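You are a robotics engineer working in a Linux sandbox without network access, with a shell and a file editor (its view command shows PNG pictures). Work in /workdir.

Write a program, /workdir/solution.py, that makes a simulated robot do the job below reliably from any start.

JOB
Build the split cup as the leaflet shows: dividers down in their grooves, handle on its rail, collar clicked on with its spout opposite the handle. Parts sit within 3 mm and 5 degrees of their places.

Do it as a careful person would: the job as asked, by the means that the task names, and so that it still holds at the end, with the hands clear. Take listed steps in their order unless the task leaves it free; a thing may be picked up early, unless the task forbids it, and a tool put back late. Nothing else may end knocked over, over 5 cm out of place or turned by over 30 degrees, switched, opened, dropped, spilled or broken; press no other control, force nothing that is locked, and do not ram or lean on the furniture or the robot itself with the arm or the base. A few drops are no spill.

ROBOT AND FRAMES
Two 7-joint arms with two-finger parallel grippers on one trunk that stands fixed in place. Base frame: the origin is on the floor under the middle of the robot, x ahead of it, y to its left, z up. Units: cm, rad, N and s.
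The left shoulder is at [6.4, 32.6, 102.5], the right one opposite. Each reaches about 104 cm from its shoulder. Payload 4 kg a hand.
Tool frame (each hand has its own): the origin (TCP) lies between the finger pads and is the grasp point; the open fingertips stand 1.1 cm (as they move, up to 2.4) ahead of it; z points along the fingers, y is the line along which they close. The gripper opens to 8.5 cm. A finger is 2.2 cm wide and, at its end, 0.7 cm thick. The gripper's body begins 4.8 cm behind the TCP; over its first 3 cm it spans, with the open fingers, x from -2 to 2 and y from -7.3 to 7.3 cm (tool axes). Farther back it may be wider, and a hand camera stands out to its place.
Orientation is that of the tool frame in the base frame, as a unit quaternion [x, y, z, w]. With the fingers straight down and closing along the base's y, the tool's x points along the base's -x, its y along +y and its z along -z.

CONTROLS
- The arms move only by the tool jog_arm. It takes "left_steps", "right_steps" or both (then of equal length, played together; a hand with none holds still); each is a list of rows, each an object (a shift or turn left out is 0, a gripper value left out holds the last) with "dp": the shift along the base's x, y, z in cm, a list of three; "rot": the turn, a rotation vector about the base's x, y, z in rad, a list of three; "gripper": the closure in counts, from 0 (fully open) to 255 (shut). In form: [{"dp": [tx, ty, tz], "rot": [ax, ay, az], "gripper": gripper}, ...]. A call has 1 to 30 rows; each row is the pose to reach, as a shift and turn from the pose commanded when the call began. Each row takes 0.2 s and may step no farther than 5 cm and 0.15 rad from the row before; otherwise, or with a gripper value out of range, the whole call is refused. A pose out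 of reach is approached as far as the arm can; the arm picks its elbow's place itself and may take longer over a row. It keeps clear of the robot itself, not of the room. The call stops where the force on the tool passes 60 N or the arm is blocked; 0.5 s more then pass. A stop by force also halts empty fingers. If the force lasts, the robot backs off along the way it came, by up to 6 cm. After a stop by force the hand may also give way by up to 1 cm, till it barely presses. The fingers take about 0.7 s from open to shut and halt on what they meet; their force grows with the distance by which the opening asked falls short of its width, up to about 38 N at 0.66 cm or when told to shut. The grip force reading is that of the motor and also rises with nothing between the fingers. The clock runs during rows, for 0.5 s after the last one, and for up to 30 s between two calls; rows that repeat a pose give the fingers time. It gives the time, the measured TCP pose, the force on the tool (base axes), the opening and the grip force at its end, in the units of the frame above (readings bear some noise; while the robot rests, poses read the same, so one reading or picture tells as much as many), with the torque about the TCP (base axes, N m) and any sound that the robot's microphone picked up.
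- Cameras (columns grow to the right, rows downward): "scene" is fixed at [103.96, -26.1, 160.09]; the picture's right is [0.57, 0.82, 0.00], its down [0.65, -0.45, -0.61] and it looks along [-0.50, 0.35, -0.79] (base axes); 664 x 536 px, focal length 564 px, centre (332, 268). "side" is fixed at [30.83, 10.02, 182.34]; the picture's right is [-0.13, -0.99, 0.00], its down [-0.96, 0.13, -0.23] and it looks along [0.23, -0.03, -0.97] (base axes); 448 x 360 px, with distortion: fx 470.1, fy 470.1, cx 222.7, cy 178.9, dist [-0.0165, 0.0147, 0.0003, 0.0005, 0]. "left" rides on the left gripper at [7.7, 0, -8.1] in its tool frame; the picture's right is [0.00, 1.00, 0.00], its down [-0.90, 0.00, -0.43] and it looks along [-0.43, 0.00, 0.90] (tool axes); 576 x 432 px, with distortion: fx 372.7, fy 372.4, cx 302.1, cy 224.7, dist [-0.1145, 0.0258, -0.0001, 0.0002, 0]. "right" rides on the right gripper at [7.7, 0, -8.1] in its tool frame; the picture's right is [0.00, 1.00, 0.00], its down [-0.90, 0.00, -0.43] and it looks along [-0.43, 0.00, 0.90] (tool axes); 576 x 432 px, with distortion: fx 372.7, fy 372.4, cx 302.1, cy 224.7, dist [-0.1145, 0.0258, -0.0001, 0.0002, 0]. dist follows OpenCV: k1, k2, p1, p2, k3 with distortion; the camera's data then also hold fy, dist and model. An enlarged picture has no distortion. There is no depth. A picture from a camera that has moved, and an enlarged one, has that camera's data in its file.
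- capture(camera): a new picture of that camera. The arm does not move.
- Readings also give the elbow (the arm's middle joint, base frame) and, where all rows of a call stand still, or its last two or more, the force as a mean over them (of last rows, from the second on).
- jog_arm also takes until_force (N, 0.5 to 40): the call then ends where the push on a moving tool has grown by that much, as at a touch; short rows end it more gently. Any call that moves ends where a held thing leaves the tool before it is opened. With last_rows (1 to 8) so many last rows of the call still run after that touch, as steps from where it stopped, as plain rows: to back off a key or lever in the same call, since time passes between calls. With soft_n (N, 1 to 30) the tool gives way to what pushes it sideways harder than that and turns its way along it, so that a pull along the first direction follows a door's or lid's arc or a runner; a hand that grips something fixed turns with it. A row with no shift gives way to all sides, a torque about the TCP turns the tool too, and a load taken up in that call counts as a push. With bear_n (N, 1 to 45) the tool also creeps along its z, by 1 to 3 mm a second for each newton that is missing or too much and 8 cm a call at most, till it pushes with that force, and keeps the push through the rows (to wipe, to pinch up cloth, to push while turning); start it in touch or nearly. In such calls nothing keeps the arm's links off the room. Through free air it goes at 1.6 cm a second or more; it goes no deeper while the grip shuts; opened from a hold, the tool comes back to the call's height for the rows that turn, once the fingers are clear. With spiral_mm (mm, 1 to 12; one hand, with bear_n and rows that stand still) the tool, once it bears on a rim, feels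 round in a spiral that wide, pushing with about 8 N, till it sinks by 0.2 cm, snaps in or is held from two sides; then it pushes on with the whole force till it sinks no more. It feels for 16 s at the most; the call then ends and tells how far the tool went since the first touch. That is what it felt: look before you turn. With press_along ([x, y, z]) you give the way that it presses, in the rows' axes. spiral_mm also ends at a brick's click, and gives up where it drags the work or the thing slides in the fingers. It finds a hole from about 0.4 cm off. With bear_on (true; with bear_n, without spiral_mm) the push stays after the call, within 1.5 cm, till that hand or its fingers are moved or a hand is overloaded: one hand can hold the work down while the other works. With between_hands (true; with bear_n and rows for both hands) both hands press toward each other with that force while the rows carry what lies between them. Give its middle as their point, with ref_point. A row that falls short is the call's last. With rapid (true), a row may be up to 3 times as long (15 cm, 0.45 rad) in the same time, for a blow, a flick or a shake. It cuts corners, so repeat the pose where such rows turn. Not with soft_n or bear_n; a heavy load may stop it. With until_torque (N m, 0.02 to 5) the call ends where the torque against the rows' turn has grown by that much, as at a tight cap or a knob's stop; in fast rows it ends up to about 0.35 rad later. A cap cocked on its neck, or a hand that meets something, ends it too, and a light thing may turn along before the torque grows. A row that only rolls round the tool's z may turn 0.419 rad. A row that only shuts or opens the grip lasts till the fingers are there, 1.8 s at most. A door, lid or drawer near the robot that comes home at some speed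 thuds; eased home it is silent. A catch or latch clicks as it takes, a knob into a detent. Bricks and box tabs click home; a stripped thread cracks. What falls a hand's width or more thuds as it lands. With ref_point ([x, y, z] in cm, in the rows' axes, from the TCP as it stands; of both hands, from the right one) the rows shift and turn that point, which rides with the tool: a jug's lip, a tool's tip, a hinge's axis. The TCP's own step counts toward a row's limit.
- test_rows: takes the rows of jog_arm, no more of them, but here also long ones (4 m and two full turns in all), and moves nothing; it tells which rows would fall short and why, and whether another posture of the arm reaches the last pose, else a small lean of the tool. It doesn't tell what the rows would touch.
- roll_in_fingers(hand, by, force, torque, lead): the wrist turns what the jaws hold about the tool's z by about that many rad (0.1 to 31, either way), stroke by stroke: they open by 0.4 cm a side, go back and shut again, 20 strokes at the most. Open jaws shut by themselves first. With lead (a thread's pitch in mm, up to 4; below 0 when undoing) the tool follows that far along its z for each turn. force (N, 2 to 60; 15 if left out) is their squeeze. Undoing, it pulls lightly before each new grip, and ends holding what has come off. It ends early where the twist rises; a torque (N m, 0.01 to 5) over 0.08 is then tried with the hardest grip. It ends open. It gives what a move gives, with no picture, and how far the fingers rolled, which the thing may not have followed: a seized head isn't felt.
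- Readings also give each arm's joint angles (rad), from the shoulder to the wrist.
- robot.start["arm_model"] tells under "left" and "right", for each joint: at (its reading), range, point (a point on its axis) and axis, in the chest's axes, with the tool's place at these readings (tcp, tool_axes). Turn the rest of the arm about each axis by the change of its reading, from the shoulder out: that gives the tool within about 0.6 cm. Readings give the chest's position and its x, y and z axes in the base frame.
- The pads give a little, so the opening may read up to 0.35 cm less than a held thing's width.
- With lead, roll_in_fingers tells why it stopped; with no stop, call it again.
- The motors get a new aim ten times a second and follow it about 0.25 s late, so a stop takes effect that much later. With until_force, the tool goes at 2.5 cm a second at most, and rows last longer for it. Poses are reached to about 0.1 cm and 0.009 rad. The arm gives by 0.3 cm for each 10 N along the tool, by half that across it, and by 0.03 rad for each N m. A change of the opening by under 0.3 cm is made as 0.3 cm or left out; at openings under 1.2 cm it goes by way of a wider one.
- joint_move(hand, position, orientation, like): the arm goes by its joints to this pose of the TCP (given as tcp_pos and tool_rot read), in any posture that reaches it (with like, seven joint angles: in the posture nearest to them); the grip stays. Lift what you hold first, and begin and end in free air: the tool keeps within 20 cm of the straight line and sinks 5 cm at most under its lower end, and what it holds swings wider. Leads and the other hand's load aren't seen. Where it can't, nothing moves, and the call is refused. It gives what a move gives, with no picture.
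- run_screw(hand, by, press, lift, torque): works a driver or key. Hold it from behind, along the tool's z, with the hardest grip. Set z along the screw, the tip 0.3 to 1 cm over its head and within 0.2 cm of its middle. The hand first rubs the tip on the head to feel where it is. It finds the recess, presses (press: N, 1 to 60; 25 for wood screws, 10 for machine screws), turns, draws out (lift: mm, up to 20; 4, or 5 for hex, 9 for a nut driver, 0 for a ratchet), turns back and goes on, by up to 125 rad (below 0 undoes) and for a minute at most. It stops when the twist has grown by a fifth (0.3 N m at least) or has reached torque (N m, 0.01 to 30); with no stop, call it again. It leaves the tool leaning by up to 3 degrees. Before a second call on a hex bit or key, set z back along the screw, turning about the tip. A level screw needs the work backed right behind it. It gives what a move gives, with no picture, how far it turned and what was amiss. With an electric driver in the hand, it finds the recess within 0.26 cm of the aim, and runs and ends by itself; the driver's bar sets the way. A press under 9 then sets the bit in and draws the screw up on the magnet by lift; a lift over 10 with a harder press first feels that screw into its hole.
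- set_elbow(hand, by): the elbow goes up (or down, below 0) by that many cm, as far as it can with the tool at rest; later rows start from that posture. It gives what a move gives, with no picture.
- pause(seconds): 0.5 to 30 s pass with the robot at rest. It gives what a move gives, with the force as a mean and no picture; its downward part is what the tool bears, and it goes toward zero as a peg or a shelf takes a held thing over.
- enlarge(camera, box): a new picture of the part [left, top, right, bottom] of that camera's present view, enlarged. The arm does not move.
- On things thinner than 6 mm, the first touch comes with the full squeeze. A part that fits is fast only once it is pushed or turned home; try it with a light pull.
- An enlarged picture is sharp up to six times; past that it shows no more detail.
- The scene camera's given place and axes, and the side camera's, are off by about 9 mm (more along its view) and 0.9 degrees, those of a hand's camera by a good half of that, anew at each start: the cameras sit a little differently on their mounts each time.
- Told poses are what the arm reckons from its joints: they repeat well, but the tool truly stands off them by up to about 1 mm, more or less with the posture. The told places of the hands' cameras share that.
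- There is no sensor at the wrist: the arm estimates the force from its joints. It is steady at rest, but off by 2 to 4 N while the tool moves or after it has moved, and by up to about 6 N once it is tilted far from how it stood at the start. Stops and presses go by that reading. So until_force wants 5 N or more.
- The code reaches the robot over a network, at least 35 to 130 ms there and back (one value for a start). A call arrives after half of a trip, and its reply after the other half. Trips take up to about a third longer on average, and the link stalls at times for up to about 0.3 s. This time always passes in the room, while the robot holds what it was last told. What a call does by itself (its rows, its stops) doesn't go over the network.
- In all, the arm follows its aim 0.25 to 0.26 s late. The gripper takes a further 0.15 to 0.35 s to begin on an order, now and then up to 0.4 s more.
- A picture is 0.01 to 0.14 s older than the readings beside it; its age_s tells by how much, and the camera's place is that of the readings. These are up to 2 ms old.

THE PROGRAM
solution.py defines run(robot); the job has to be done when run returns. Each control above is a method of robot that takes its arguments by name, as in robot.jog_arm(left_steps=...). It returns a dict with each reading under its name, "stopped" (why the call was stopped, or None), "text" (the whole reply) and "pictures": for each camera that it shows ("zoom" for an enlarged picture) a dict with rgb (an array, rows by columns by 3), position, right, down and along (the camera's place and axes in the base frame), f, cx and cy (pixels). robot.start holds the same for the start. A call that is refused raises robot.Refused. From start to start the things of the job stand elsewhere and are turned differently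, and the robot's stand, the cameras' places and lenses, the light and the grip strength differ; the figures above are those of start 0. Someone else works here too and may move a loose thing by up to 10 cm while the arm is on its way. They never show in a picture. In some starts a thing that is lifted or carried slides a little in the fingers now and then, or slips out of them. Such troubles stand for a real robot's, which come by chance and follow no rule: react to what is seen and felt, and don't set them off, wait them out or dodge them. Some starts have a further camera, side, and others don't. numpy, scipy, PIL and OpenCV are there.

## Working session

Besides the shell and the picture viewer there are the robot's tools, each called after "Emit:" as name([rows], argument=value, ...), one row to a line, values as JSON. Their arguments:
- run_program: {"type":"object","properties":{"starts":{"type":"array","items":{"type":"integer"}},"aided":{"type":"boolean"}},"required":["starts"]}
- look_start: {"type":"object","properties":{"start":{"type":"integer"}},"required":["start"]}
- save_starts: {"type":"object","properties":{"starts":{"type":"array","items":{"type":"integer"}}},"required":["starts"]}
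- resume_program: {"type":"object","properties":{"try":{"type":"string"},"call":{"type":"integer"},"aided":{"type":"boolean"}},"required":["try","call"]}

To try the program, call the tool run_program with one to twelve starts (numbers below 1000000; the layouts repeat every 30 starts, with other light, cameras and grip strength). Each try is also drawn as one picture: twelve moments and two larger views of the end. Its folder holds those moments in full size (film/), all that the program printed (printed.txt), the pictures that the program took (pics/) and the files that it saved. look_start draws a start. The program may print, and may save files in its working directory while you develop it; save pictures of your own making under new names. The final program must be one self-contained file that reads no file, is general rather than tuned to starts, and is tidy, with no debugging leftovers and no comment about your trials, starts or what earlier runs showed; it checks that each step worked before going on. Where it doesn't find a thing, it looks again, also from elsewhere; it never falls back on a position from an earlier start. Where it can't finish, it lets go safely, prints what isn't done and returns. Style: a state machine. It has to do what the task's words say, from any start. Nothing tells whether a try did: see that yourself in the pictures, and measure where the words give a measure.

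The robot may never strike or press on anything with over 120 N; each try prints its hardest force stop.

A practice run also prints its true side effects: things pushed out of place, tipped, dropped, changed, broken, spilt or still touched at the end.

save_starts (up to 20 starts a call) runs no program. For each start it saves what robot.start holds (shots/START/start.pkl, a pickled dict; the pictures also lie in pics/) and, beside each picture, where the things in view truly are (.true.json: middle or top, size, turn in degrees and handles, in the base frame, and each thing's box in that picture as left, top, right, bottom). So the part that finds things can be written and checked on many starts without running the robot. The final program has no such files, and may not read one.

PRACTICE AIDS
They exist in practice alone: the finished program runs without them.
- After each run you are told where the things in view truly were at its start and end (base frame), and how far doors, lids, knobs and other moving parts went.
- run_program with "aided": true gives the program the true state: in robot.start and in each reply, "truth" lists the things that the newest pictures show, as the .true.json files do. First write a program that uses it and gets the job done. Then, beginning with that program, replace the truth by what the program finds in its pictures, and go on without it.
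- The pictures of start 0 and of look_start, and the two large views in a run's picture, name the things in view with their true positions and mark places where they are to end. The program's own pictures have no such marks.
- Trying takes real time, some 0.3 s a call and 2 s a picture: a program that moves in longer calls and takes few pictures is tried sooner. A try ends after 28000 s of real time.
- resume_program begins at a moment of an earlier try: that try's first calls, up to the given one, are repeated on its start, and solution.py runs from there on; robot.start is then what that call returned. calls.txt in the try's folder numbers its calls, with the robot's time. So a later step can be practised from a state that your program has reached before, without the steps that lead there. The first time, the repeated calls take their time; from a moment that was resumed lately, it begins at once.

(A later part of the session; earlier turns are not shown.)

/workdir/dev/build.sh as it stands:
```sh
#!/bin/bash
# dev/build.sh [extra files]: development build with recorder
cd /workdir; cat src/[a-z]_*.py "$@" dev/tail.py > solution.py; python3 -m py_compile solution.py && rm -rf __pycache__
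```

```bash
cd /workdir && cat src/g_things.py src/h_bench.py
```

```text
# ---------------------------------------------------------------- the things of the job

@dataclass(eq=False)
class Grasp:
    """A tool pose in a thing's frame; `held` is that pose once the fingers have squared it."""

    frame: np.ndarray
    held: np.ndarray
    width: float
    opening: float
    cost: float


def grasps_at(point, closing, approach, width, opening, depth, pitches, leans=(0,), cost=0.0):
    """Grasps whose fingertips go `depth` past the point, pitched about the closing line."""
    result = []
    for flip, pitch, lean in itertools.product((1, -1), pitches, leans):
        y, z = flip * np.array(closing, float), np.array(approach, float)
        pad = pose(point, rotvec(np.c_[np.cross(y, z), y, z]))
        tool = spin(y=rad(pitch)) @ shift(z=depth - fingertip(width))
        result.append(Grasp(pad @ spin(x=rad(lean)) @ tool, pad @ tool, width, opening,
                            cost + (pitch / 20) ** 2 + (lean / 4) ** 2))
    return result


@dataclass(eq=False)
class Thing:
    name: str
    tint: str
    shape: Shape
    grasps: list
    seat: np.ndarray = None  # its place in the cup's frame; the cup's own is on the table
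    entry: float = 0.0  # how far above its seat it first meets the cup
    standoff: float = 0.0  # how far it keeps off the cup's wall on the way there
    drop: float = 0.0  # how far above its seat the fingers have to let go of it
    twins: tuple = (np.eye(4),)  # the turns that leave it looking the same
    lies: tuple = (np.eye(4),)  # the ways in which it can rest, standing first
    pinches: list = ()  # grasps that lift it when it has fallen over, to hand it to the other hand
    end_pinches: list = ()  # grasps that only move it out of a tight spot
    touches: list = ()  # poses of the fingertips on it, to slide it along the table
    frame: np.ndarray = None  # where it was last seen
    missed: np.ndarray = None  # where it was last looked for in vain
    seated: bool = False

    def __post_init__(self):
        corners = self.shape.corners()
        self.model = [Edges(self.shape)]
        self.middle = (corners.min(0) + corners.max(0)) / 2
        self.box = np.array(list(itertools.product(*zip(corners.min(0), corners.max(0)))))
        self.outline = self.shape.points[::max(1, len(self.shape.points) // 60)]

    @property
    def centre(self):
        return apply(self.frame, self.middle)

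    def resting(self, turned, z):
        """The pose, turned like this, that is centred on the origin and rests at height z."""
        x, y, _ = apply(turned, self.middle)
        return shift(-x, -y, z - apply(turned, self.shape.corners())[:, 2].min()) @ turned

    def turn_between(self, a, b):
        return min(np.linalg.norm(rotvec(inverse(a) @ b @ twin)) for twin in self.twins)


def make_cup():
    grasps = []
    for angle in (90, 75, 105, -90, -75, -105):
        out = toward(rad(angle))
        wall = out * (CUP_INNER + CUP_OUTER) / 2 + UP * (CUP_HEIGHT - 1)
        grasps += grasps_at(wall, out, -UP, 0.4, 1.5, 1.3, (0, 12, -12, 24, -24),
                            cost=abs(abs(angle) - 90) / 30)
    return Thing("cup", "white", cup_shape(), grasps)


def flat_pinches(x, z, closing, width, pitches, rolls=(0,), cost=0.0):
    """Grasps over two opposite edges of a lying divider, centred on this point of its face."""
    pinches = []
    for face, pitch, roll in itertools.product((1, -1), pitches, rolls):
        axes, span = spin(z=rad(roll))[:3, :3], width * math.cos(rad(roll))
        point = (x, face * (DIVIDER_HALF + FINGER_HALF * math.sin(rad(abs(pitch)))), z)
        pinches += grasps_at(point, axes @ closing, -face * axes[:, 1], span, min(span + 0.9, OPEN),
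                             width / 2 * math.sin(rad(abs(roll))), (pitch,),
                             cost=cost + (abs(pitch) + abs(roll)) / 5)
    return pinches


def tab_grasps():
    """Grasps over the tab's faces or edges; in a tight spot, only its very end is taken."""
    tab, thickness, across = UP * (DIVIDER_HEIGHT - 1.1), 2 * DIVIDER_HALF, 2 * TAB_HALF
    grasps = grasps_at(tab, (0, 1, 0), -UP, thickness, 2.0, 1.2, (0, 10, -10, 20, -20))
    grasps += grasps_at(tab, (1, 0, 0), -UP, across, 4.2, 1.1, (0, 8, -8, 16, -16, 24, -24), cost=1.5)
    for aside in (0, 0.7, -0.7):
        grasps += grasps_at(tab + (1.5 * aside, 0, 0), (0, 1, 0), -UP, thickness, 1.4, 0.3,
                            (0, 20, -20, 40, -40), (0, 10, -10), cost=4 + abs(aside))
        grasps += grasps_at(tab + (0, aside, 0), (1, 0, 0), -UP, across, 3.5, 0.3,
                            (0, 16, -16, 32, -32, 45, -45), (0, 10, -10), cost=5 + abs(aside))
    return grasps


def side_pinches(width):
    """Grasps of a fallen divider that leave its tab free for the other hand."""
    pinches = []
    for z, cost in ((3.5, 0), (1.8, 0.6), (5.2, 0.6)):
        pinches += flat_pinches(0, z, (1, 0, 0), width, (0, 10, -10, 20, -20, 30, -30), cost=cost)
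        pinches += flat_pinches(0, z, (1, 0, 0), width, (0, 15, -15), (20, -20), cost)
        for k in (1, -1):
            pinches += grasps_at((k * (width / 2 - 1.1), 0, z), (0, 1, 0), (-k, 0, 0), 2 * DIVIDER_HALF,
                                 2.0, 0.0, (0, 15, -15, 30, -30), (0, 15, -15), cost)
    return [pinch for pinch in pinches if apply(pinch.frame, HAND_CAMERA)[2] < DIVIDER_HEIGHT + 2]


def end_pinches(width):
    """Grasps of a fallen divider from its foot to a shoulder, or over its tab's edges."""
    pinches = flat_pinches(0, DIVIDER_HEIGHT - 1.1, (1, 0, 0), 2 * TAB_HALF, (0, 15, -15, 30, -30), cost=2)
    for k in (1, -1):
        pinches += flat_pinches(k * (TAB_HALF + FINGER_HALF + 0.25), DIVIDER_SHOULDER / 2, UP,
                                DIVIDER_SHOULDER, (0, 10, -10, 20, -20))
    return [pinch for pinch in pinches if abs(pinch.frame[0, 3]) < width / 2 - 0.3]


def face_touches():
    """Both fingertips, a little apart, on the face of a lying divider."""
    touches = []
    for face, z, turn, pitch in itertools.product((1, -1), (2, 4, 6), range(0, 180, 30), (0, 20, -20, 40, -40)):
        point = (0, face * (DIVIDER_HALF + FINGER_HALF * math.sin(rad(abs(pitch))) + 0.1), z)
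        touches += grasps_at(point, spin(y=rad(turn))[:3, 0], (0, -face, 0), 2.0, 2.0, 0, (pitch,),
                             cost=abs(z - 4) / 2)
    return touches


def make_divider(colour, side):
    width = DIVIDER_WIDTHS[colour]
    lies = [spin(x=rad(tilt)) for tilt in (0, 90, 25, 50, 72, 108)]
    lies += [spin(x=rad(90)) @ spin(z=rad(roll)) for roll in (20, -20, 55, -55)]
    lies += [spin(y=rad(turn)) for turn in (25, 55, 90)]
    return Thing(f"{colour} divider", colour, divider_shape(colour), tab_grasps(),
                 seat=shift(y=side * GROOVES[colour], z=CUP_FLOOR), entry=CUP_HEIGHT - CUP_FLOOR,
                 twins=(np.eye(4), spin(z=math.pi)), lies=tuple(lies),
                 pinches=side_pinches(width), end_pinches=end_pinches(width), touches=face_touches())


def make_handle():
    grasps = grasps_at((2.3, 0, 3.9), (0, 1, 0), -UP, 1.6, 3.4, 1.3,
                       (0, 10, -10, 20, -20, 30, -30, 45, -45), (0, 5, -5, 10, -10))
    grasps += grasps_at((1.65, 0, 3.8), (1, 0, 0), -UP, 4.2, 6.0, 1.0, (0, 15, -15, 30, -30), cost=1)
    grasps += grasps_at((0.1, 0, 4.2), (0, 1, 0), -UP, 2.08, 3.6, 0.8, (45, -45), cost=2)
    for side, slant in itertools.product((1, -1), (25, 35, 45, 55, 65)):
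        approach = np.array([0, -side * math.sin(rad(slant)), -math.cos(rad(slant))])
        grasps += grasps_at((1.65, 0, 3.0) - approach * 0.9, (1, 0, 0), approach, 4.2, 5.6, 0.6, (0,),
                            cost=2 + abs(slant - 45) / 20)
    pitches, leans, ends = (0, 15, -15, 30, -30), (0, 10, -10, 20, -20), []
    for k in (1, -1):
        for x, z, closing, width in ((1.65, 2.5, (1, 0, 0), 4.2), (1.65, 2.5, UP, 4.9), (3.35, 2.5, (1, 0, 0), 0.9),
                                     (0.05, 2.5, (1, 0, 0), 1.0)):
            ends += grasps_at((x, -0.35 * k, z), closing, (0, k, 0), width, width + 1.0, 0.4, pitches, leans)
        ends += grasps_at((1.65 - 1.4 * k, 0, 2.5), (0, 1, 0), (k, 0, 0), 1.84 + 0.24 * k, 3.4, 0.8, pitches, leans)
    over = shift(z=HANDLE_HEIGHT) @ spin(x=math.pi)
    return Thing("handle", "purple", handle_shape(), grasps, seat=shift(RAIL_X, 0, RAIL_FOOT),
                 entry=RAIL_TOP - RAIL_FOOT, standoff=0.3, twins=(np.eye(4), over),
                 lies=(np.eye(4), spin(x=rad(90)), spin(y=rad(90)), spin(y=rad(-90))), end_pinches=ends)


def make_collar():
    grasps = []
    for angle in (180, 160, 200, 140, 220, 120, 240, 60, 300):
        out = toward(rad(angle))
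        for pitch in (0, 10, -10, 20, -20):
            point = out * 4.4 + UP * (1.4 + FINGER_HALF * math.sin(rad(abs(pitch))))
            grasps += grasps_at(point, out, -UP, 0.9, 2.2, 0.8, (pitch,), cost=abs(angle - 180) / 60)
    return Thing("collar", "grey", collar_shape(), grasps, entry=COLLAR_SKIRT, drop=0.55,
                 seat=shift(z=CUP_HEIGHT - COLLAR_SKIRT) @ spin(z=math.pi))


def collar_presses(angle):
    """Poses of the shut hand, leaning outward, with its tips on the collar's wall at this angle."""
    touch = toward(angle) * COLLAR_OUTER + UP * COLLAR_HEIGHT
    return [(tool_down(touch, angle + math.pi, rad(lean)) @ spin(x=rad(tilt))
             @ shift(y=-0.65 * np.sign(tilt), z=-fingertip(SHUT)), ((lean - 18) / 10) ** 2 + (tilt / 15) ** 2)
            for lean in (13, 18, 25) for tilt in (0, 10, -10, 20, -20, 30, -30)]
# ---------------------------------------------------------------- the bench: what stands where

BOARD_THICKNESS, LEAFLET_HEIGHT = 0.9, 29.0
SLOT_TOP, SLOT_HALF, LIFT = 3.3, (2.7, 1.4), 5.2
SAFE_DEPTH = 12.5  # how far from the table's edge a falling part stays on the table
TABLE_HEIGHTS = range(68, 85)
SEATED_SPREAD = (0.1, 0.1, 0.1, 1e-4, 1e-4, 0.02)
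SIGHT = np.array([-math.sin(rad(21)), 0.0, math.cos(rad(21))])


class Bench:
    """The table and all on it, and moves and viewpoints that keep clear of them."""

    def __init__(self, link):
        self.link = link
        self.arms = [Arm(link, "left"), Arm(link, "right")]
        self.cup, self.handle, self.collar = make_cup(), make_handle(), make_collar()
        self.dividers = [make_divider(colour, side) for colour in GROOVES for side in (1, -1)]
        self.parts = self.dividers + [self.handle, self.collar]
        self.table = max(TABLE_HEIGHTS)
        self.edge = self.leaflet = self.grid = self.wood = None
        self.slots = []  # the poses of the blocks in which the dividers stand at first

    def other(self, arm):
        return self.arms[arm is self.arms[0]]

    def bodies(self, but=()):
        things = [t for t in [self.cup] + self.parts if t.frame is not None and t not in but]
        return [(thing.shape, thing.frame) for thing in things]

    def is_over_cup(self, point):
        return math.dist(point[:2], self.cup.frame[:2, 3]) < CUP_OUTER + 1

    def set_cup(self, frame):
        self.cup.frame = frame
        for part in self.parts:
            if part.seated:
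                part.frame = frame @ part.seat

    def cup_model(self, *groups):
        """These groups of the cup's edges, each for itself, and the parts that sit on it."""
        return ([Edges(self.cup.shape, (group,)) for group in groups]
                + [Edges(part.shape, (BODY,), part.seat) for part in self.parts if part.seated])

    def fit_cup(self, views, guess, groups, spread, spans, **options):
        """Fits the cup, with the parts that sit on it, and keeps the result as its pose."""
        self.set_cup(guess)
        self.block(views, self.bodies())
        frame, agreement = fit(self.cup_model(*groups), views, guess, spread, spans, **options)
        self.set_cup(frame)
        self.block(views, self.bodies())
        return frame, agreement

    def shows_seated(self, views, part):
        """Whether the pictures show the part in its place on the cup."""
        seat = self.cup.frame @ part.seat
        frame, agreement = fit(part.model, views, seat, SEATED_SPREAD, (0.3, 0.15, 0.1))
        telling = [Edges(part.shape, (SPOUT,))] if part is self.collar else part.model
        agreement = min(agreement, agreement_at(telling, views, frame))
        note("check", part.name, round(agreement, 2), mdesc(inverse(seat) @ frame), off(part, frame))
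        aside, above = np.split((inverse(seat) @ frame)[:3, 3], [2])
        return (agreement > 0.5 and np.linalg.norm(aside) < 0.25 and abs(above[0]) < 0.3
                and apart(seat, frame)[1] < rad(3))

    def floor(self, points):
        """The height of the table, or of a board or slot block on it, under each point."""
        if self.wood is None:
            return self.table + BOARD_THICKNESS
        cells = np.round((points[:, :2] - self.grid.low) / self.grid.cell).astype(int)
        cells = np.clip(cells, 0, self.grid.size - 1)
        heights = BOARD_THICKNESS * self.wood[cells[:, 0], cells[:, 1]]
        for slot in self.slots:
            heights[(np.abs(apply(inverse(slot), points)[:, :2]) < SLOT_HALF).all(1)] = SLOT_TOP
        return self.table + heights

    def room(self, points, but=()):
        """How far each point is from the leaflet, what lies behind it, and all things."""
        room = np.full(len(points), np.inf)
        if self.leaflet:
            normal, offset = self.leaflet
            room = np.maximum(points @ normal + offset, points[:, 2] - self.table - LEAFLET_HEIGHT)
        for shape, frame in self.bodies(but):
            local = apply(inverse(frame), points)
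            near = np.linalg.norm(local, axis=1) < 24
            if near.any():
                room[near] = np.minimum(room[near], shape.distance(local[near]))
        return room

    def clearances(self, arm, frames, gap=None, but=()):
        """The least room that the hand and its load have at these poses: to things, and under them."""
        spheres = arm.hand_at(frames, gap)
        points, radii = spheres[:, :3], spheres[:, 3]
        return ((self.room(points, (arm.load, *but)) - radii).min(),
                (points[:, 2] - self.floor(points) - radii).min())

    def clearance(self, arm, frames, gap=None, but=()):
        return min(self.clearances(arm, frames, gap, but))

    def can_slide(self, thing, target):
        """Whether the lying thing gets to the target pose without meeting a thing or a step."""
        def margins(frames):
            points = np.concatenate([apply(frame, thing.outline) for frame in frames])
            return np.array([self.room(points, (thing,)).min(), (points[:, 2] - self.floor(points)).min()])

        middle = pose(thing.centre)
        local = inverse(middle) @ thing.frame
        way = [frame @ local for frame in straight(middle, target @ inverse(local), 1.0)]
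        return (margins(way) > np.minimum(margins([thing.frame]) - 0.1, (0.1, -0.4))).all()

    def separation(self, arm, frames, gap=None):
        """The least room between the arms at these poses: at either hand, and from limb to limb."""
        other = self.other(arm)
        hand = arm.hand_at(frames, gap)
        limbs = np.concatenate([arm.limb_spheres(*arm.limbs(frame)) for frame in frames])
        their_hand = other.hand_at([other.frame])
        their_limbs = other.limb_spheres(other.reading("elbow"), other.limbs(other.frame)[1])
        return (min(room_between(hand, their_hand), room_between(hand, their_limbs),
                    room_between(limbs, their_hand)), room_between(limbs, their_limbs))

    def reach(self, points):
        """How far each point is from the farther shoulder."""
        return cdist(points, [arm.shoulder for arm in self.arms]).max(1)

    def brink(self, points):
        """A penalty for each point from which a falling part might go over the table's edge."""
        return (np.maximum(0, self.edge + SAFE_DEPTH - points[:, 0]) / 2.5) ** 2

    def raised(self, arm, frame, height):
        """The pose, lifted to at least this height over the table and kept within reach."""
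        return arm.within_reach(shift(z=max(0, self.table + height - frame[2, 3])) @ frame)

    def low_routes(self, arm, target):
        """Routes that keep a load low, and away from the table's edge, for most of the way."""
        def risk(route):
            total = 0
            for a, b in itertools.pairwise(route):
                points, (distance, angle) = np.linspace(a[:3, 3], b[:3, 3], 5), apart(a, b)
                weights = 1 + np.maximum(0, points[:, 2] - lower[2, 3]) / 3 + 2 * self.brink(points)
                total += max(distance, 8 * angle) * weights.mean()
            return total

        lower, upper = sorted((arm.aim, target), key=lambda frame: frame[2, 3])
        routes, way = [[lower, upper]], lower[:3, 3] - upper[:3, 3]
        for lane, turn, distance, over in itertools.product(
                (0, 4.2, -4.2), (0, 25, -25, 50, -50), (8, 11, 14), (0, 3)):
            beside = toward(heading_of(way) + rad(turn)) * min(distance, np.linalg.norm(way[:2]))
            top, foot = pose(beside + UP * over) @ upper, pose(beside + UP * way[2]) @ upper
            along = [lower, shift(x=lane) @ lower, pose(foot[:3, 3], rotvec(lower))]
            routes += [[*along, *turned, top, shift(z=over) @ upper, upper] for turned in ([foot], [])]
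        nearest = min(self.edge + 3, lower[0, 3], upper[0, 3])
        routes = [route for route in routes if all(frame[0, 3] >= nearest for frame in route)]
        return [route[1:] if upper is target else route[-2::-1] for route in sorted(routes, key=risk)]

    def high_routes(self, arm, target):
        """Routes that lead over all things, the lowest first."""
        ends = (arm.aim, target)
        for height in (16, 20, 26, 32)[not arm.load:]:
            high = [self.raised(arm, frame, height) for frame in ends]
            yield [*high, target]
            upright = [arm.within_reach(tool_down(frame[:3, 3], heading_of(-frame[:3, 0]))) for frame in high]
            yield [high[0], *upright, high[1], target]
        for drawn in (0.8, 0.6):
            between = (arm.aim[:3, 3] + target[:3, 3]) / 2
            between = arm.shoulder + (between - arm.shoulder) * drawn
            between[2] = self.table + 30
            turns = [tool_down(between, heading_of(-frame[:3, 0])) for frame in ends]
            yield [self.raised(arm, arm.aim, 26), *turns, self.raised(arm, target, 26), target]

    def find_way(self, arm, target):
        """The legs of the first route that is clear and in reach, or None."""
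        def margins(frames):
            return np.array([*self.clearances(arm, frames), self.separation(arm, frames)[0]])

        def clear(routes):
            for route in routes:
                route = [b for a, b in itertools.pairwise([arm.aim, *route]) if max(apart(a, b)) > 0.01]
                if all((margins(leg) > needed).all() for leg in arm.legs(route, pace=1.5)):
                    yield route

        needed = np.minimum(margins([arm.frame]) - 0.2,
                            np.clip(margins([target]) - 0.2, (-0.2, -0.2, 0.5), (2, 2.5, 3)))
        low = clear(self.low_routes(arm, target) if arm.load else [[target]])
        for route in itertools.chain(itertools.islice(low, 12), clear(self.high_routes(arm, target))):
            legs = arm.legs(route, pace=2.0 if arm.load else 4.0)
            if arm.can_follow(legs):
                note("route", arm.load and [(f[:3, 3] - (self.edge, 0, self.table)).round(1).tolist() for f in [arm.aim] + route])
                return legs
        return None

    def travel(self, arm, target):
        arm.raise_elbow()
        legs = self.find_way(arm, target)
        if legs is None and not arm.load and self.is_parked(self.other(arm)):
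            note("untangle", arm.name, arm.reading("joint angles"))
            self.lift_clear(arm, 32)
            if self.clearance(arm, [arm.frame]) > 10:
                arm.unfold()
                legs = self.find_way(arm, target)
        if legs is None:
            raise NoWay(f"no clear way for the {arm.name} arm to {target[:3, 3].round()}")
        for leg in legs:
            arm.go(leg)

    def lift_clear(self, arm, height):
        """Takes the hand straight up out of the work, to this height over the table."""
        if arm.aim[2, 3] < self.table + height:
            arm.follow(straight(arm.aim, self.raised(arm, arm.aim, height), 1.5))

    def lift_both(self, height):
        """Moves both hands up, or down, together. Returns whether they were stopped."""
        targets = [shift(z=height) @ arm.aim for arm in self.arms]
        left, right = (arm.rows([target]) for arm, target in zip(self.arms, targets))
        stopped = self.link.call("jog_arm", **left, **right, until_force=30)["stopped"]
        for arm, target in zip(self.arms, targets):
            arm.aim = arm.frame if stopped else target
        return bool(stopped)

    def lift_height(self, thing, frame):
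        """How far the thing has to rise from this pose to come free of a slot or the cup."""
        if thing is self.cup:
            return 1.5
        local = apply(inverse(self.cup.frame) @ frame, thing.outline)
        on_cup = np.hypot(local[:, 0], local[:, 1]).min() < RAIL_X
        return max(LIFT, on_cup * (CUP_HEIGHT + 1 - local[:, 2].min()))

    def holding_over(self, arm, frame):
        """The tool pose at which the load hangs just free over this pose."""
        return shift(z=self.lift_height(arm.load, frame)) @ frame @ inverse(arm.in_hand)

    def parking(self, arm):
        """Where the arm waits: out at its side, or with a load over the place it came from."""
        if arm.load:
            return self.holding_over(arm, arm.taken_from)
        return tool_down((36, 46 * arm.side, 108), rad(70) * arm.side)

    def is_parked(self, arm):
        return apart(arm.aim, self.parking(arm))[0] < 1

    def park(self, arm):
        if not self.is_parked(arm):
            height = self.holding_over(arm, arm.load.frame)[2, 3] - self.table if arm.load else 17
            self.lift_clear(arm, min(height, 22))
            self.travel(arm, self.parking(arm))

    def make_way(self, arm):
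        """Parks the other arm; if this one bars its way out, this one goes first."""
        other = self.other(arm)
        if not self.is_parked(other) and self.find_way(other, self.parking(other)) is None:
            with contextlib.suppress(Setback):
                self.park(arm)
        self.park(other)

    def withdraw(self):
        """Parks both arms, the one that is deeper in the work last."""
        deeper = min(self.arms, key=lambda arm: self.clearance(arm, [arm.frame]))
        self.make_way(deeper)
        self.park(deeper)

    def viewpoints(self, arm, points, heading, pitch, distance, but):
        """Clear tool poses, the nearest to the wish first, from which the camera sees the points."""
        other, middle = self.other(arm), points.mean(0)
        bodies = self.bodies(but) + [(hand_shape(other.gap), other.frame)]
        wishes = itertools.product(range(-180, 180, 15), range(-40, 41, 10), (0, 4, 8, 14, -4))
        for turn, tip, farther in sorted(
                wishes, key=lambda w: (w[0] / 35) ** 2 + (w[1] / 18) ** 2 + (w[2] / 7) ** 2):
            frame = tool_down((0, 0, 0), heading + rad(turn), np.clip(pitch + rad(tip), -0.7, 0.9))
            eye = middle - frame[:3, :3] @ SIGHT * (distance + farther)
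            frame[:3, 3] = eye - frame[:3, :3] @ arm.tool_to_camera[:3, 3]
            if (arm.strain(frame) < 0.8 and self.clearance(arm, [frame]) > 2.5
                    and min(self.separation(arm, [frame])) > 3.5
                    and in_sight(eye, points, bodies).mean() > 0.7):
                yield frame

    def face(self, arm, points, heading, pitch, distance, but):
        """Takes the camera to a view of the points; the things in `but` may hide some of them."""
        for frame in itertools.islice(self.viewpoints(arm, points, heading, pitch, distance, but), 0, 25, 6):
            with contextlib.suppress(NoWay):
                return self.travel(arm, frame)
        raise Setback(f"the {arm.name} camera has no view of {points.mean(0).round()}")

    def view(self, arm, points=None):
        """A picture from where the arm is, of these points or of all in its sight."""
        hands = [(hand_shape(a.gap), a.frame) for a in (arm, self.other(arm))]
        return View(arm.picture(points), arm.mount, hands + self.bodies())

    def block(self, views, bodies):
        """Tells the views which bodies, besides the hands, may hide things."""
        for view in views:
            view.blockers = view.blockers[:2] + bodies

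    def look(self, arm, thing, heading, pitch, distance, margin=1.5):
        """Takes the camera to a view of the thing and returns its picture."""
        points = apply(thing.frame, thing.outline)
        built = [self.cup] + [part for part in self.parts if part.seated]
        self.face(arm, points, heading, pitch, distance, but=[thing] + built * self.is_over_cup(thing.centre))
        return self.view(arm, surround(points, margin))

    def level_spots(self, radius, but=(), on_wood=False):
        """Points with this much level top round them, and how far each is from other things."""
        spots = []
        for area, z in ((~self.wood, 0), (self.wood, BOARD_THICKNESS))[:1 + on_wood]:
            inner = ndimage.distance_transform_edt(np.pad(area, 1))[1:-1, 1:-1] * self.grid.cell
            keep = (inner > radius)[::2, ::2]
            spots.append(np.c_[self.grid.x[::2, ::2][keep], self.grid.y[::2, ::2][keep],
                               np.full(keep.sum(), self.table + z)])
        spots = np.vstack(spots)
        slots = [np.linalg.norm(spots - slot[:3, 3], axis=1) - SLOT_HALF[0] for slot in self.slots]
        return spots, np.min([self.room(spots + UP * 2, but), *slots], 0)


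def room_between(a, b):
    """The least gap between two sets of spheres."""
    return (cdist(a[:, :3], b[:, :3]) - a[:, 3:] - b[:, 3]).min()


def surround(points, margin):
    return np.concatenate([points + margin * step for step in np.r_[np.eye(3), -np.eye(3)]])
```

```bash
cd /workdir && cat src/f_arm.py; cat dev/inject.py dev/brief.sh dev/tidy.py; cp -r src bak/src_l
```

```text
# ---------------------------------------------------------------- the arms

UPPER_ARM, FOREARM, WRIST_TO_TCP = 42.08, 31.44, 30.95
REACH, LEAST_BEND, MOST_BEND, MOST_ROLL = 72.8, 0.28, 1.95, 2.85
OPEN, SHUT, FINGER_HALF = 8.52, 0.0, 1.1
BACK_OFF = 4.0


class Setback(Exception):
    """A step did not work out; the state machine looks again and tries anew."""


class NoWay(Setback):
    """No clear route leads to where an arm should go."""


class Link:
    """The robot and its latest readings."""

    def __init__(self, robot):
        self.robot = robot
        self.readings = robot.start
        self.snapped = False

    def call(self, control, **arguments):
        try:
            reply = getattr(self.robot, control)(**arguments)
        except self.robot.Refused as refusal:
            raise Setback(f"{control} was refused: {refusal}") from refusal
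        if "t" in reply:
            self.readings = reply
        self.snapped |= any(line.startswith("heard") and ("snap" in line or "click" in line)
                            for line in reply["text"].splitlines())
        return reply


class Arm:
    def __init__(self, link, name):
        self.link, self.name = link, name
        start = link.robot.start
        self.side = 1 if name == "left" else -1
        self.shoulder = np.add(start["chest position"], start["arm_model"][name]["point"][1])
        self.mount = Mount()
        self.lens = start["pictures"][name]
        self.tool_to_camera = inverse(self.frame) @ View(self.lens, self.mount).told
        self.aim = self.frame  # the pose last commanded
        self.load = self.grasp = self.in_hand = self.least_gap = self.taken_from = None

    def reading(self, key):
        return np.array(self.link.readings[f"{self.name}_{key}"], float)

    @property
    def frame(self):
        return pose(self.reading("tcp_pos"), Rotation.from_quat(self.reading("tool_rot")).as_rotvec())

    @property
    def gap(self):
        return float(self.reading("finger_gap"))

    def bearing(self, point):
        return heading_of(point - self.shoulder)

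    def limbs(self, frame):
        """Elbow, at its highest, and wrist at a tool pose."""
        wrist = apply(frame, (0, 0, -WRIST_TO_TCP))
        stretch, line = np.linalg.norm(wrist - self.shoulder), unit(wrist - self.shoulder)
        along = min((UPPER_ARM ** 2 - FOREARM ** 2 + stretch ** 2) / (2 * stretch), UPPER_ARM - 0.01)
        across = unit(UP - line * line[2]) * math.sqrt(UPPER_ARM ** 2 - along ** 2)
        return self.shoulder + line * along + across, wrist

    def hand_at(self, frames, gap=None):
        """Spheres that cover the hand, and points on its load, at all these tool poses."""
        spheres = hand_spheres(self.gap if gap is None else gap)
        if self.load:
            outline = apply(self.in_hand, self.load.outline)
            spheres = np.vstack([spheres, np.c_[outline, np.zeros(len(outline))]])
        return np.concatenate([np.c_[apply(frame, spheres[:, :3]), spheres[:, 3]] for frame in frames])

    def limb_spheres(self, elbow, wrist):
        points = np.vstack([np.linspace(self.shoulder, elbow, 7), np.linspace(elbow, wrist, 7)])
        return np.c_[points, np.full(len(points), 6.0)]

    def posture(self, frame):
        """Wrist's distance from the shoulder, its bend and its roll (0 in mid-range) at a pose."""
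        elbow, wrist = self.limbs(frame)
        forearm = unit(wrist - elbow) @ frame[:3, :3]
        return np.linalg.norm(wrist - self.shoulder), math.acos(forearm[2]), -heading_of(forearm)

    def strain(self, frame):
        """0 for an easy pose, rising to 1 at the arm's limits and beyond 1 past them."""
        stretch, bend, roll = self.posture(frame)
        return max(0.0, 1 + (stretch - REACH) / 4, 1 + (28 - stretch) / 4,
                   1 + (LEAST_BEND - bend) / 0.25, 1 + (bend - MOST_BEND) / 0.25,
                   1 + (abs(roll) - MOST_ROLL) / 0.4)

    def within_reach(self, frame):
        """The pose, drawn level toward the shoulder as far as the arm needs."""
        *level, rise = apply(frame, (0, 0, -WRIST_TO_TCP)) - self.shoulder
        excess = math.hypot(*level) - math.sqrt(max(0, (REACH - 0.5) ** 2 - rise ** 2))
        return pose(-max(0, excess) * toward(heading_of(level))) @ frame

    def legs(self, waypoints, pace):
        """The poses of each leg of a route, the hand twisting the way round that the wrist allows."""
        legs, start, roll = [], self.aim, self.side * self.reading("joint angles")[6]
        roll += wrap(self.posture(start)[2] - roll)
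        for target in waypoints:
            ways = []
            for turns in (0, 1, -1):
                poses = straight(start, target, pace, turns)
                rolls = np.unwrap([self.posture(frame)[2] for frame in [start] + poses])
                ways.append((poses, roll + rolls[-1] - rolls[0]))
            poses, roll = min(ways, key=lambda way: max(abs(way[1]), math.pi))
            legs.append(poses)
            start = target
        return legs

    def rows(self, poses):
        rows, last = [], np.zeros(3)
        for frame in poses:
            turn = rotvec(frame @ inverse(self.aim))
            last = min((turn + 2 * math.pi * k * unit(turn) for k in (0, -1, 1)),
                       key=lambda same: np.linalg.norm(same - last))
            rows.append({"dp": (frame[:3, 3] - self.aim[:3, 3]).tolist(), "rot": last.tolist()})
        return {f"{self.name}_steps": rows}

    def can_follow(self, legs):
        """Whether all poses are in reach without the wrist passing through its straight posture."""
        if not legs:
            return True
        stretches, bends, _ = zip(*map(self.posture, sum(legs, [self.aim])))
        if min(bends) < min(LEAST_BEND, bends[0], bends[-1]) - 0.05 or max(stretches) > REACH + 1.5:
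            return False
        poses = [frame for leg in legs for frame in leg[::-5][::-1]]
        return "every row is in reach" in self.link.call("test_rows", **self.rows(poses[-30:]))["text"]

    def follow(self, poses, **options):
        """Runs the poses as rows. Returns whether the arm was stopped on the way."""
        for first in range(0, len(poses), 20):
            chunk = poses[first:first + 20]
            reply = self.link.call("jog_arm", **self.rows(chunk), **options)
            distance, angle = apart(self.frame, chunk[-1])
            cut_short = reply["stopped"] or "out of reach" in reply["text"]
            adrift = not options and (distance > 0.17 or angle > 0.014)
            self.aim = self.frame if cut_short or adrift else chunk[-1]
            self.check_load(reply["stopped"] or "")
            if cut_short:
                return bool(reply["stopped"])
        return False

    def check_load(self, stop):
        if self.load:
            self.load.frame = self.frame @ self.in_hand
            if self.gap < self.least_gap or "left the tool" in stop:
                lost, self.load = self.load, None
                raise Setback(f"the {lost.name} has slipped out of the fingers")

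    def go(self, poses):
        """Runs the poses through free air and makes sure that the tool is at the last one."""
        target = poses[-1]
        stopped = self.follow(poses)
        if not stopped and self.aim is not target and apart(self.frame, target)[0] < 1.5:
            stopped = self.follow(straight(self.aim, target, 1.0))
        distance, angle = apart(self.frame, target)
        if stopped or distance > 0.5 or angle > 0.04:
            raise Setback(f"the {self.name} arm did not get to {target[:3, 3].round()}")

    def move(self, target, pace=4.0):
        self.go(straight(self.aim, target, pace))

    def feel(self, target, force, pace=0.5):
        """Moves until the push has grown by `force`. Returns whether it met something."""
        return self.follow(straight(self.aim, target, pace), until_force=force)

    def raise_elbow(self):
        sag = self.limbs(self.frame)[0][2] - self.reading("elbow")[2]
        if sag > 3:
            self.link.call("set_elbow", hand=self.name, by=float(sag))

    def unfold(self):
        position, orientation = [40, 24 * self.side, 110], [0, 1, 0, 0]
        self.link.call("joint_move", hand=self.name, position=position, orientation=orientation,
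                       like=[0.2 * self.side, 0.3, -0.2, 1.4, 0.1, 1.45, 2.6])
        self.aim = tool_down(position, 0)

    def grip(self, gap):
        counts = round(np.interp(gap, (0, 0.56, 1.85, 5.24, OPEN), (255, 240, 200, 100, 0)))
        self.link.call("jog_arm", **{f"{self.name}_steps": [{"gripper": counts}] * 3})

    def back_off(self):
        self.move(self.within_reach(self.aim @ shift(z=-BACK_OFF)), pace=1.5)

    def release(self):
        self.load = None
        self.grip(self.gap + 1.0)
        self.back_off()

    def box_round(self, points):
        """The part of the camera's view, in its pixels, that holds these points."""
        local = apply(inverse(self.frame @ self.tool_to_camera @ self.mount.error), points)
        flat = np.clip(local[:, :2] / np.maximum(local[:, 2:], 1.0), -1, 1)
        squared = (flat ** 2).sum(1, keepdims=True)
        k1, k2 = self.lens.get("dist", (0, 0))[:2]
        pixels = self.lens["f"] * flat * (1 + k1 * squared + k2 * squared ** 2)
        pixels += (self.lens["cx"], self.lens["cy"])
        full = np.array(self.lens["rgb"].shape[1::-1], float)
        low, high = np.clip(pixels.min(0), 0, full), np.clip(pixels.max(0), 0, full)
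        size = full * np.clip(((high - low) / full).max(), 1 / 6, 1)
        corner = np.clip((low + high - size) / 2, 0, full - size)
        return [int(v) for v in (*corner, *(corner + size))]

    def picture(self, points=None):
        """An enlarged picture of these points, or of the whole view."""
        height, width = self.lens["rgb"].shape[:2]
        box = [0, 0, width, height] if points is None else self.box_round(points)
        return self.link.call("enlarge", camera=self.name, box=box)["pictures"]["zoom"]




# dev only: the hand is opened once in the middle of a carry, to practise finding a dropped part
_go = Arm.go
_drop = {}
def _go_drop(self, poses):
    if not _drop:
        seed = int(abs(self.link.robot.start['left_tcp_pos'][0] * 100 + self.link.robot.start['right_tcp_pos'][1] * 1000))
        r = np.random.default_rng(seed)
        _drop.update(name=r.choice(['teal divider', 'teal divider', 'pink divider', 'pink divider', 'handle', 'collar']), rows=int(r.integers(3, 32)), done=False)
        note('INJECT', dict(_drop))
    if self.load and self.load.name == _drop['name'] and not _drop['done']:
        if _drop['rows'] < len(poses):
            _drop['done'] = True
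            k = _drop['rows']
            rows = self.rows(poses[:k + 3])
            for row in rows[f'{self.name}_steps'][max(0, k - 1):]:
                row['gripper'] = int(np.interp(self.gap + 0.6, (0, 0.56, 1.85, 5.24, OPEN), (255, 240, 200, 100, 0)))
            self.link.call('jog_arm', **rows)
            self.aim = self.frame
            note('INJECTED at', desc(self.frame @ self.in_hand))
            self.grip(SHUT)
            self.check_load("")
            return self.move(poses[-1], 2.0)
        _drop['rows'] -= len(poses)
    return _go(self, poses)
Arm.go = _go_drop
#!/bin/bash
grep -v "coarse\|^\[[0-9]*\] view\|STATE \(survey\|choose\|carry\|recover\|locate\|pick\|inspect\)\|table \|rim \|lifted\|^\[[0-9]*\] $\|\] mount\|   press\|\] cup " /workdir/runs/$1/notes.txt | python3 -c "
import sys,re
for l in sys.stdin:
    l=re.sub(r'\[(\(\d[^\]]*\))\]',lambda m:'max %s of %d'%(max(re.findall(r'[\d.]+',m[1])),m[1].count('(')),l)
    print(re.sub(' +',' ',l.rstrip())[:${2:-170}])"
"""python3 dev/tidy.py: writes the final solution.py from src without the note lines."""
import glob,re,ast
text=''.join(open(f).read() for f in sorted(glob.glob('/workdir/src/[a-z]_*.py')))
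lines=[l for l in text.split('\n') if not re.match(r'\s*note\(',l)]
text='\n'.join(lines)
text=re.sub(r'\n+(# -{20,})',r'\n\n\n\1',text).rstrip('\n')+'\n'
assert 'note(' not in text
tree=ast.parse(text)
for f in ast.walk(tree):
    if isinstance(f,ast.FunctionDef):
        st={n.id for n in ast.walk(f) if isinstance(n,ast.Name) and isinstance(n.ctx,ast.Store)}|{a.arg for a in f.args.args}
        ld={n.id for n in ast.walk(f) if isinstance(n,ast.Name) and isinstance(n.ctx,ast.Load)}
        if st-ld-{'_','self'}: print('unused in',f.name,st-ld-{'_','self'})
names=re.findall(r'\w+',text)
for n in tree.body:
    for m in ([n]+[b for b in n.body if isinstance(b,ast.FunctionDef)] if isinstance(n,ast.ClassDef) else [n]):
        ids=[m.name] if hasattr(m,'name') else [x.id for x in ast.walk(m) if isinstance(x,ast.Name) and isinstance(x.ctx,ast.Store)] if isinstance(m,ast.Assign) else [a.asname or a.name for a in getattr(m,'names',[])]
        for i in ids:
            if names.count(i)<2 and not i.startswith('__'): print('unused',i)
for i,l in enumerate(text.split('\n')):
    if len(l)>110: print('long',i+1,len(l),l.strip()[:70])
open('/workdir/solution.py','w').write(text); print(len(text.split('\n')),'lines')
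```

```bash
cd /workdir && dev/build.sh && wc -l solution.py && cat dev/tail.py && ls runs | tail -8 && df -h /workdir | tail -1
```

```text
2243 solution.py


# ======================= development only =======================
import pickle as _pickle, time as _time, traceback as _tb
np.set_printoptions(suppress=True, precision=2, linewidth=170)
def desc(T): return f"{T[:3,3].round(2)} yaw {math.degrees(heading_of(T[:3,0])):.1f} tilt {math.degrees(angle_between(T[:3,2],UP)):.1f}"
def mdesc(T): return f"t {T[:3,3].round(2)} r {np.degrees(rotvec(T)).round(2)}"
class _Rec:
    def __init__(s, robot):
        s.r = robot; s.Refused = robot.Refused; s.start = robot.start; s.log = []; s.n = 0; s.truth = {}; s.pics = 0
        s.see(robot.start)
    def see(s, r):
        for t in r.get('truth') or []:
            s.truth.setdefault(t['name'], [])
        for n in {t['name'] for t in r.get('truth') or []}: s.truth[n] = [t for t in r['truth'] if t['name'] == n]
    def __getattr__(s, name):
        def f(**kw):
            s.n += 1
            try: r = getattr(s.r, name)(**kw)
            except s.r.Refused as e:
                s.log.append((name, kw, str(e))); raise
            s.see(r)
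            s.log.append((name, kw, {**r, 'pictures': {k: {a: b for a, b in v.items() if a != 'rgb'} for k, v in r.get('pictures', {}).items()}}))
            odd = [l for l in r['text'].split('\n') if not l.startswith(('left_', 'right_', 'chest', 't:', 'taken')) and 'joints allow' not in l and 'times; it has' not in l and 'every row is in' not in l and 'changed by as much as was asked' not in l]
            if odd: note('   !', name, [o[:150] for o in odd])
            return r
        return f
_REC = None
_LINES = []
_ECHO = False
_print = print
def print(*a):
    if not _ECHO: _LINES.append('>> ' + ' '.join(map(str, a)))
    _print(*a)
def note(*a):
    _LINES.append(' '.join(map(str, (f'[{_REC.n}]' if _REC else '', *a))).replace('np.float64', ''))
    if _ECHO: print(_LINES[-1])
def off(thing, frame):
    name = {'cup': 'white split cup', 'teal divider': 'wide teal divider', 'pink divider': 'narrow pink divider', 'handle': 'purple cup handle', 'collar': 'grey spout collar'}[thing.name]
    T = _REC.truth.get(name) if _REC else None
    if not T: return ''
    c = apply(frame, thing.middle); t = min(T, key=lambda t: np.linalg.norm(c - t['centre']))
    dy = (math.degrees(heading_of(frame[:3, 0])) - t.get('yaw', 0) + (0 if thing.name == 'collar' else 180)) % 360 - 180
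    if 'div' in thing.name: dy = (dy + 90) % 180 - 90
    return f"<off {(c - t['centre']).round(2)} {dy:.1f} true tilt {t.get('tilt')}>"
_run = run
def run(robot):
    global _REC, _ECHO
    _ECHO = type(robot).__name__ == 'Replay'
    _REC = _Rec(robot); t = _time.process_time()
    try: _run(_REC)
    finally:
        print('cpu', round(_time.process_time() - t))
        if not _ECHO:
            _pickle.dump((robot.start, _REC.log), open('rec.pkl', 'wb')); open('notes.txt', 'w').write('\n'.join(_LINES) + '\n')
040_start61
040_start62
040_start64
040_start66
040_start67
041_start100
041_start101
041_start102
/dev/vda        252G  3.4G   78G   5% /
```

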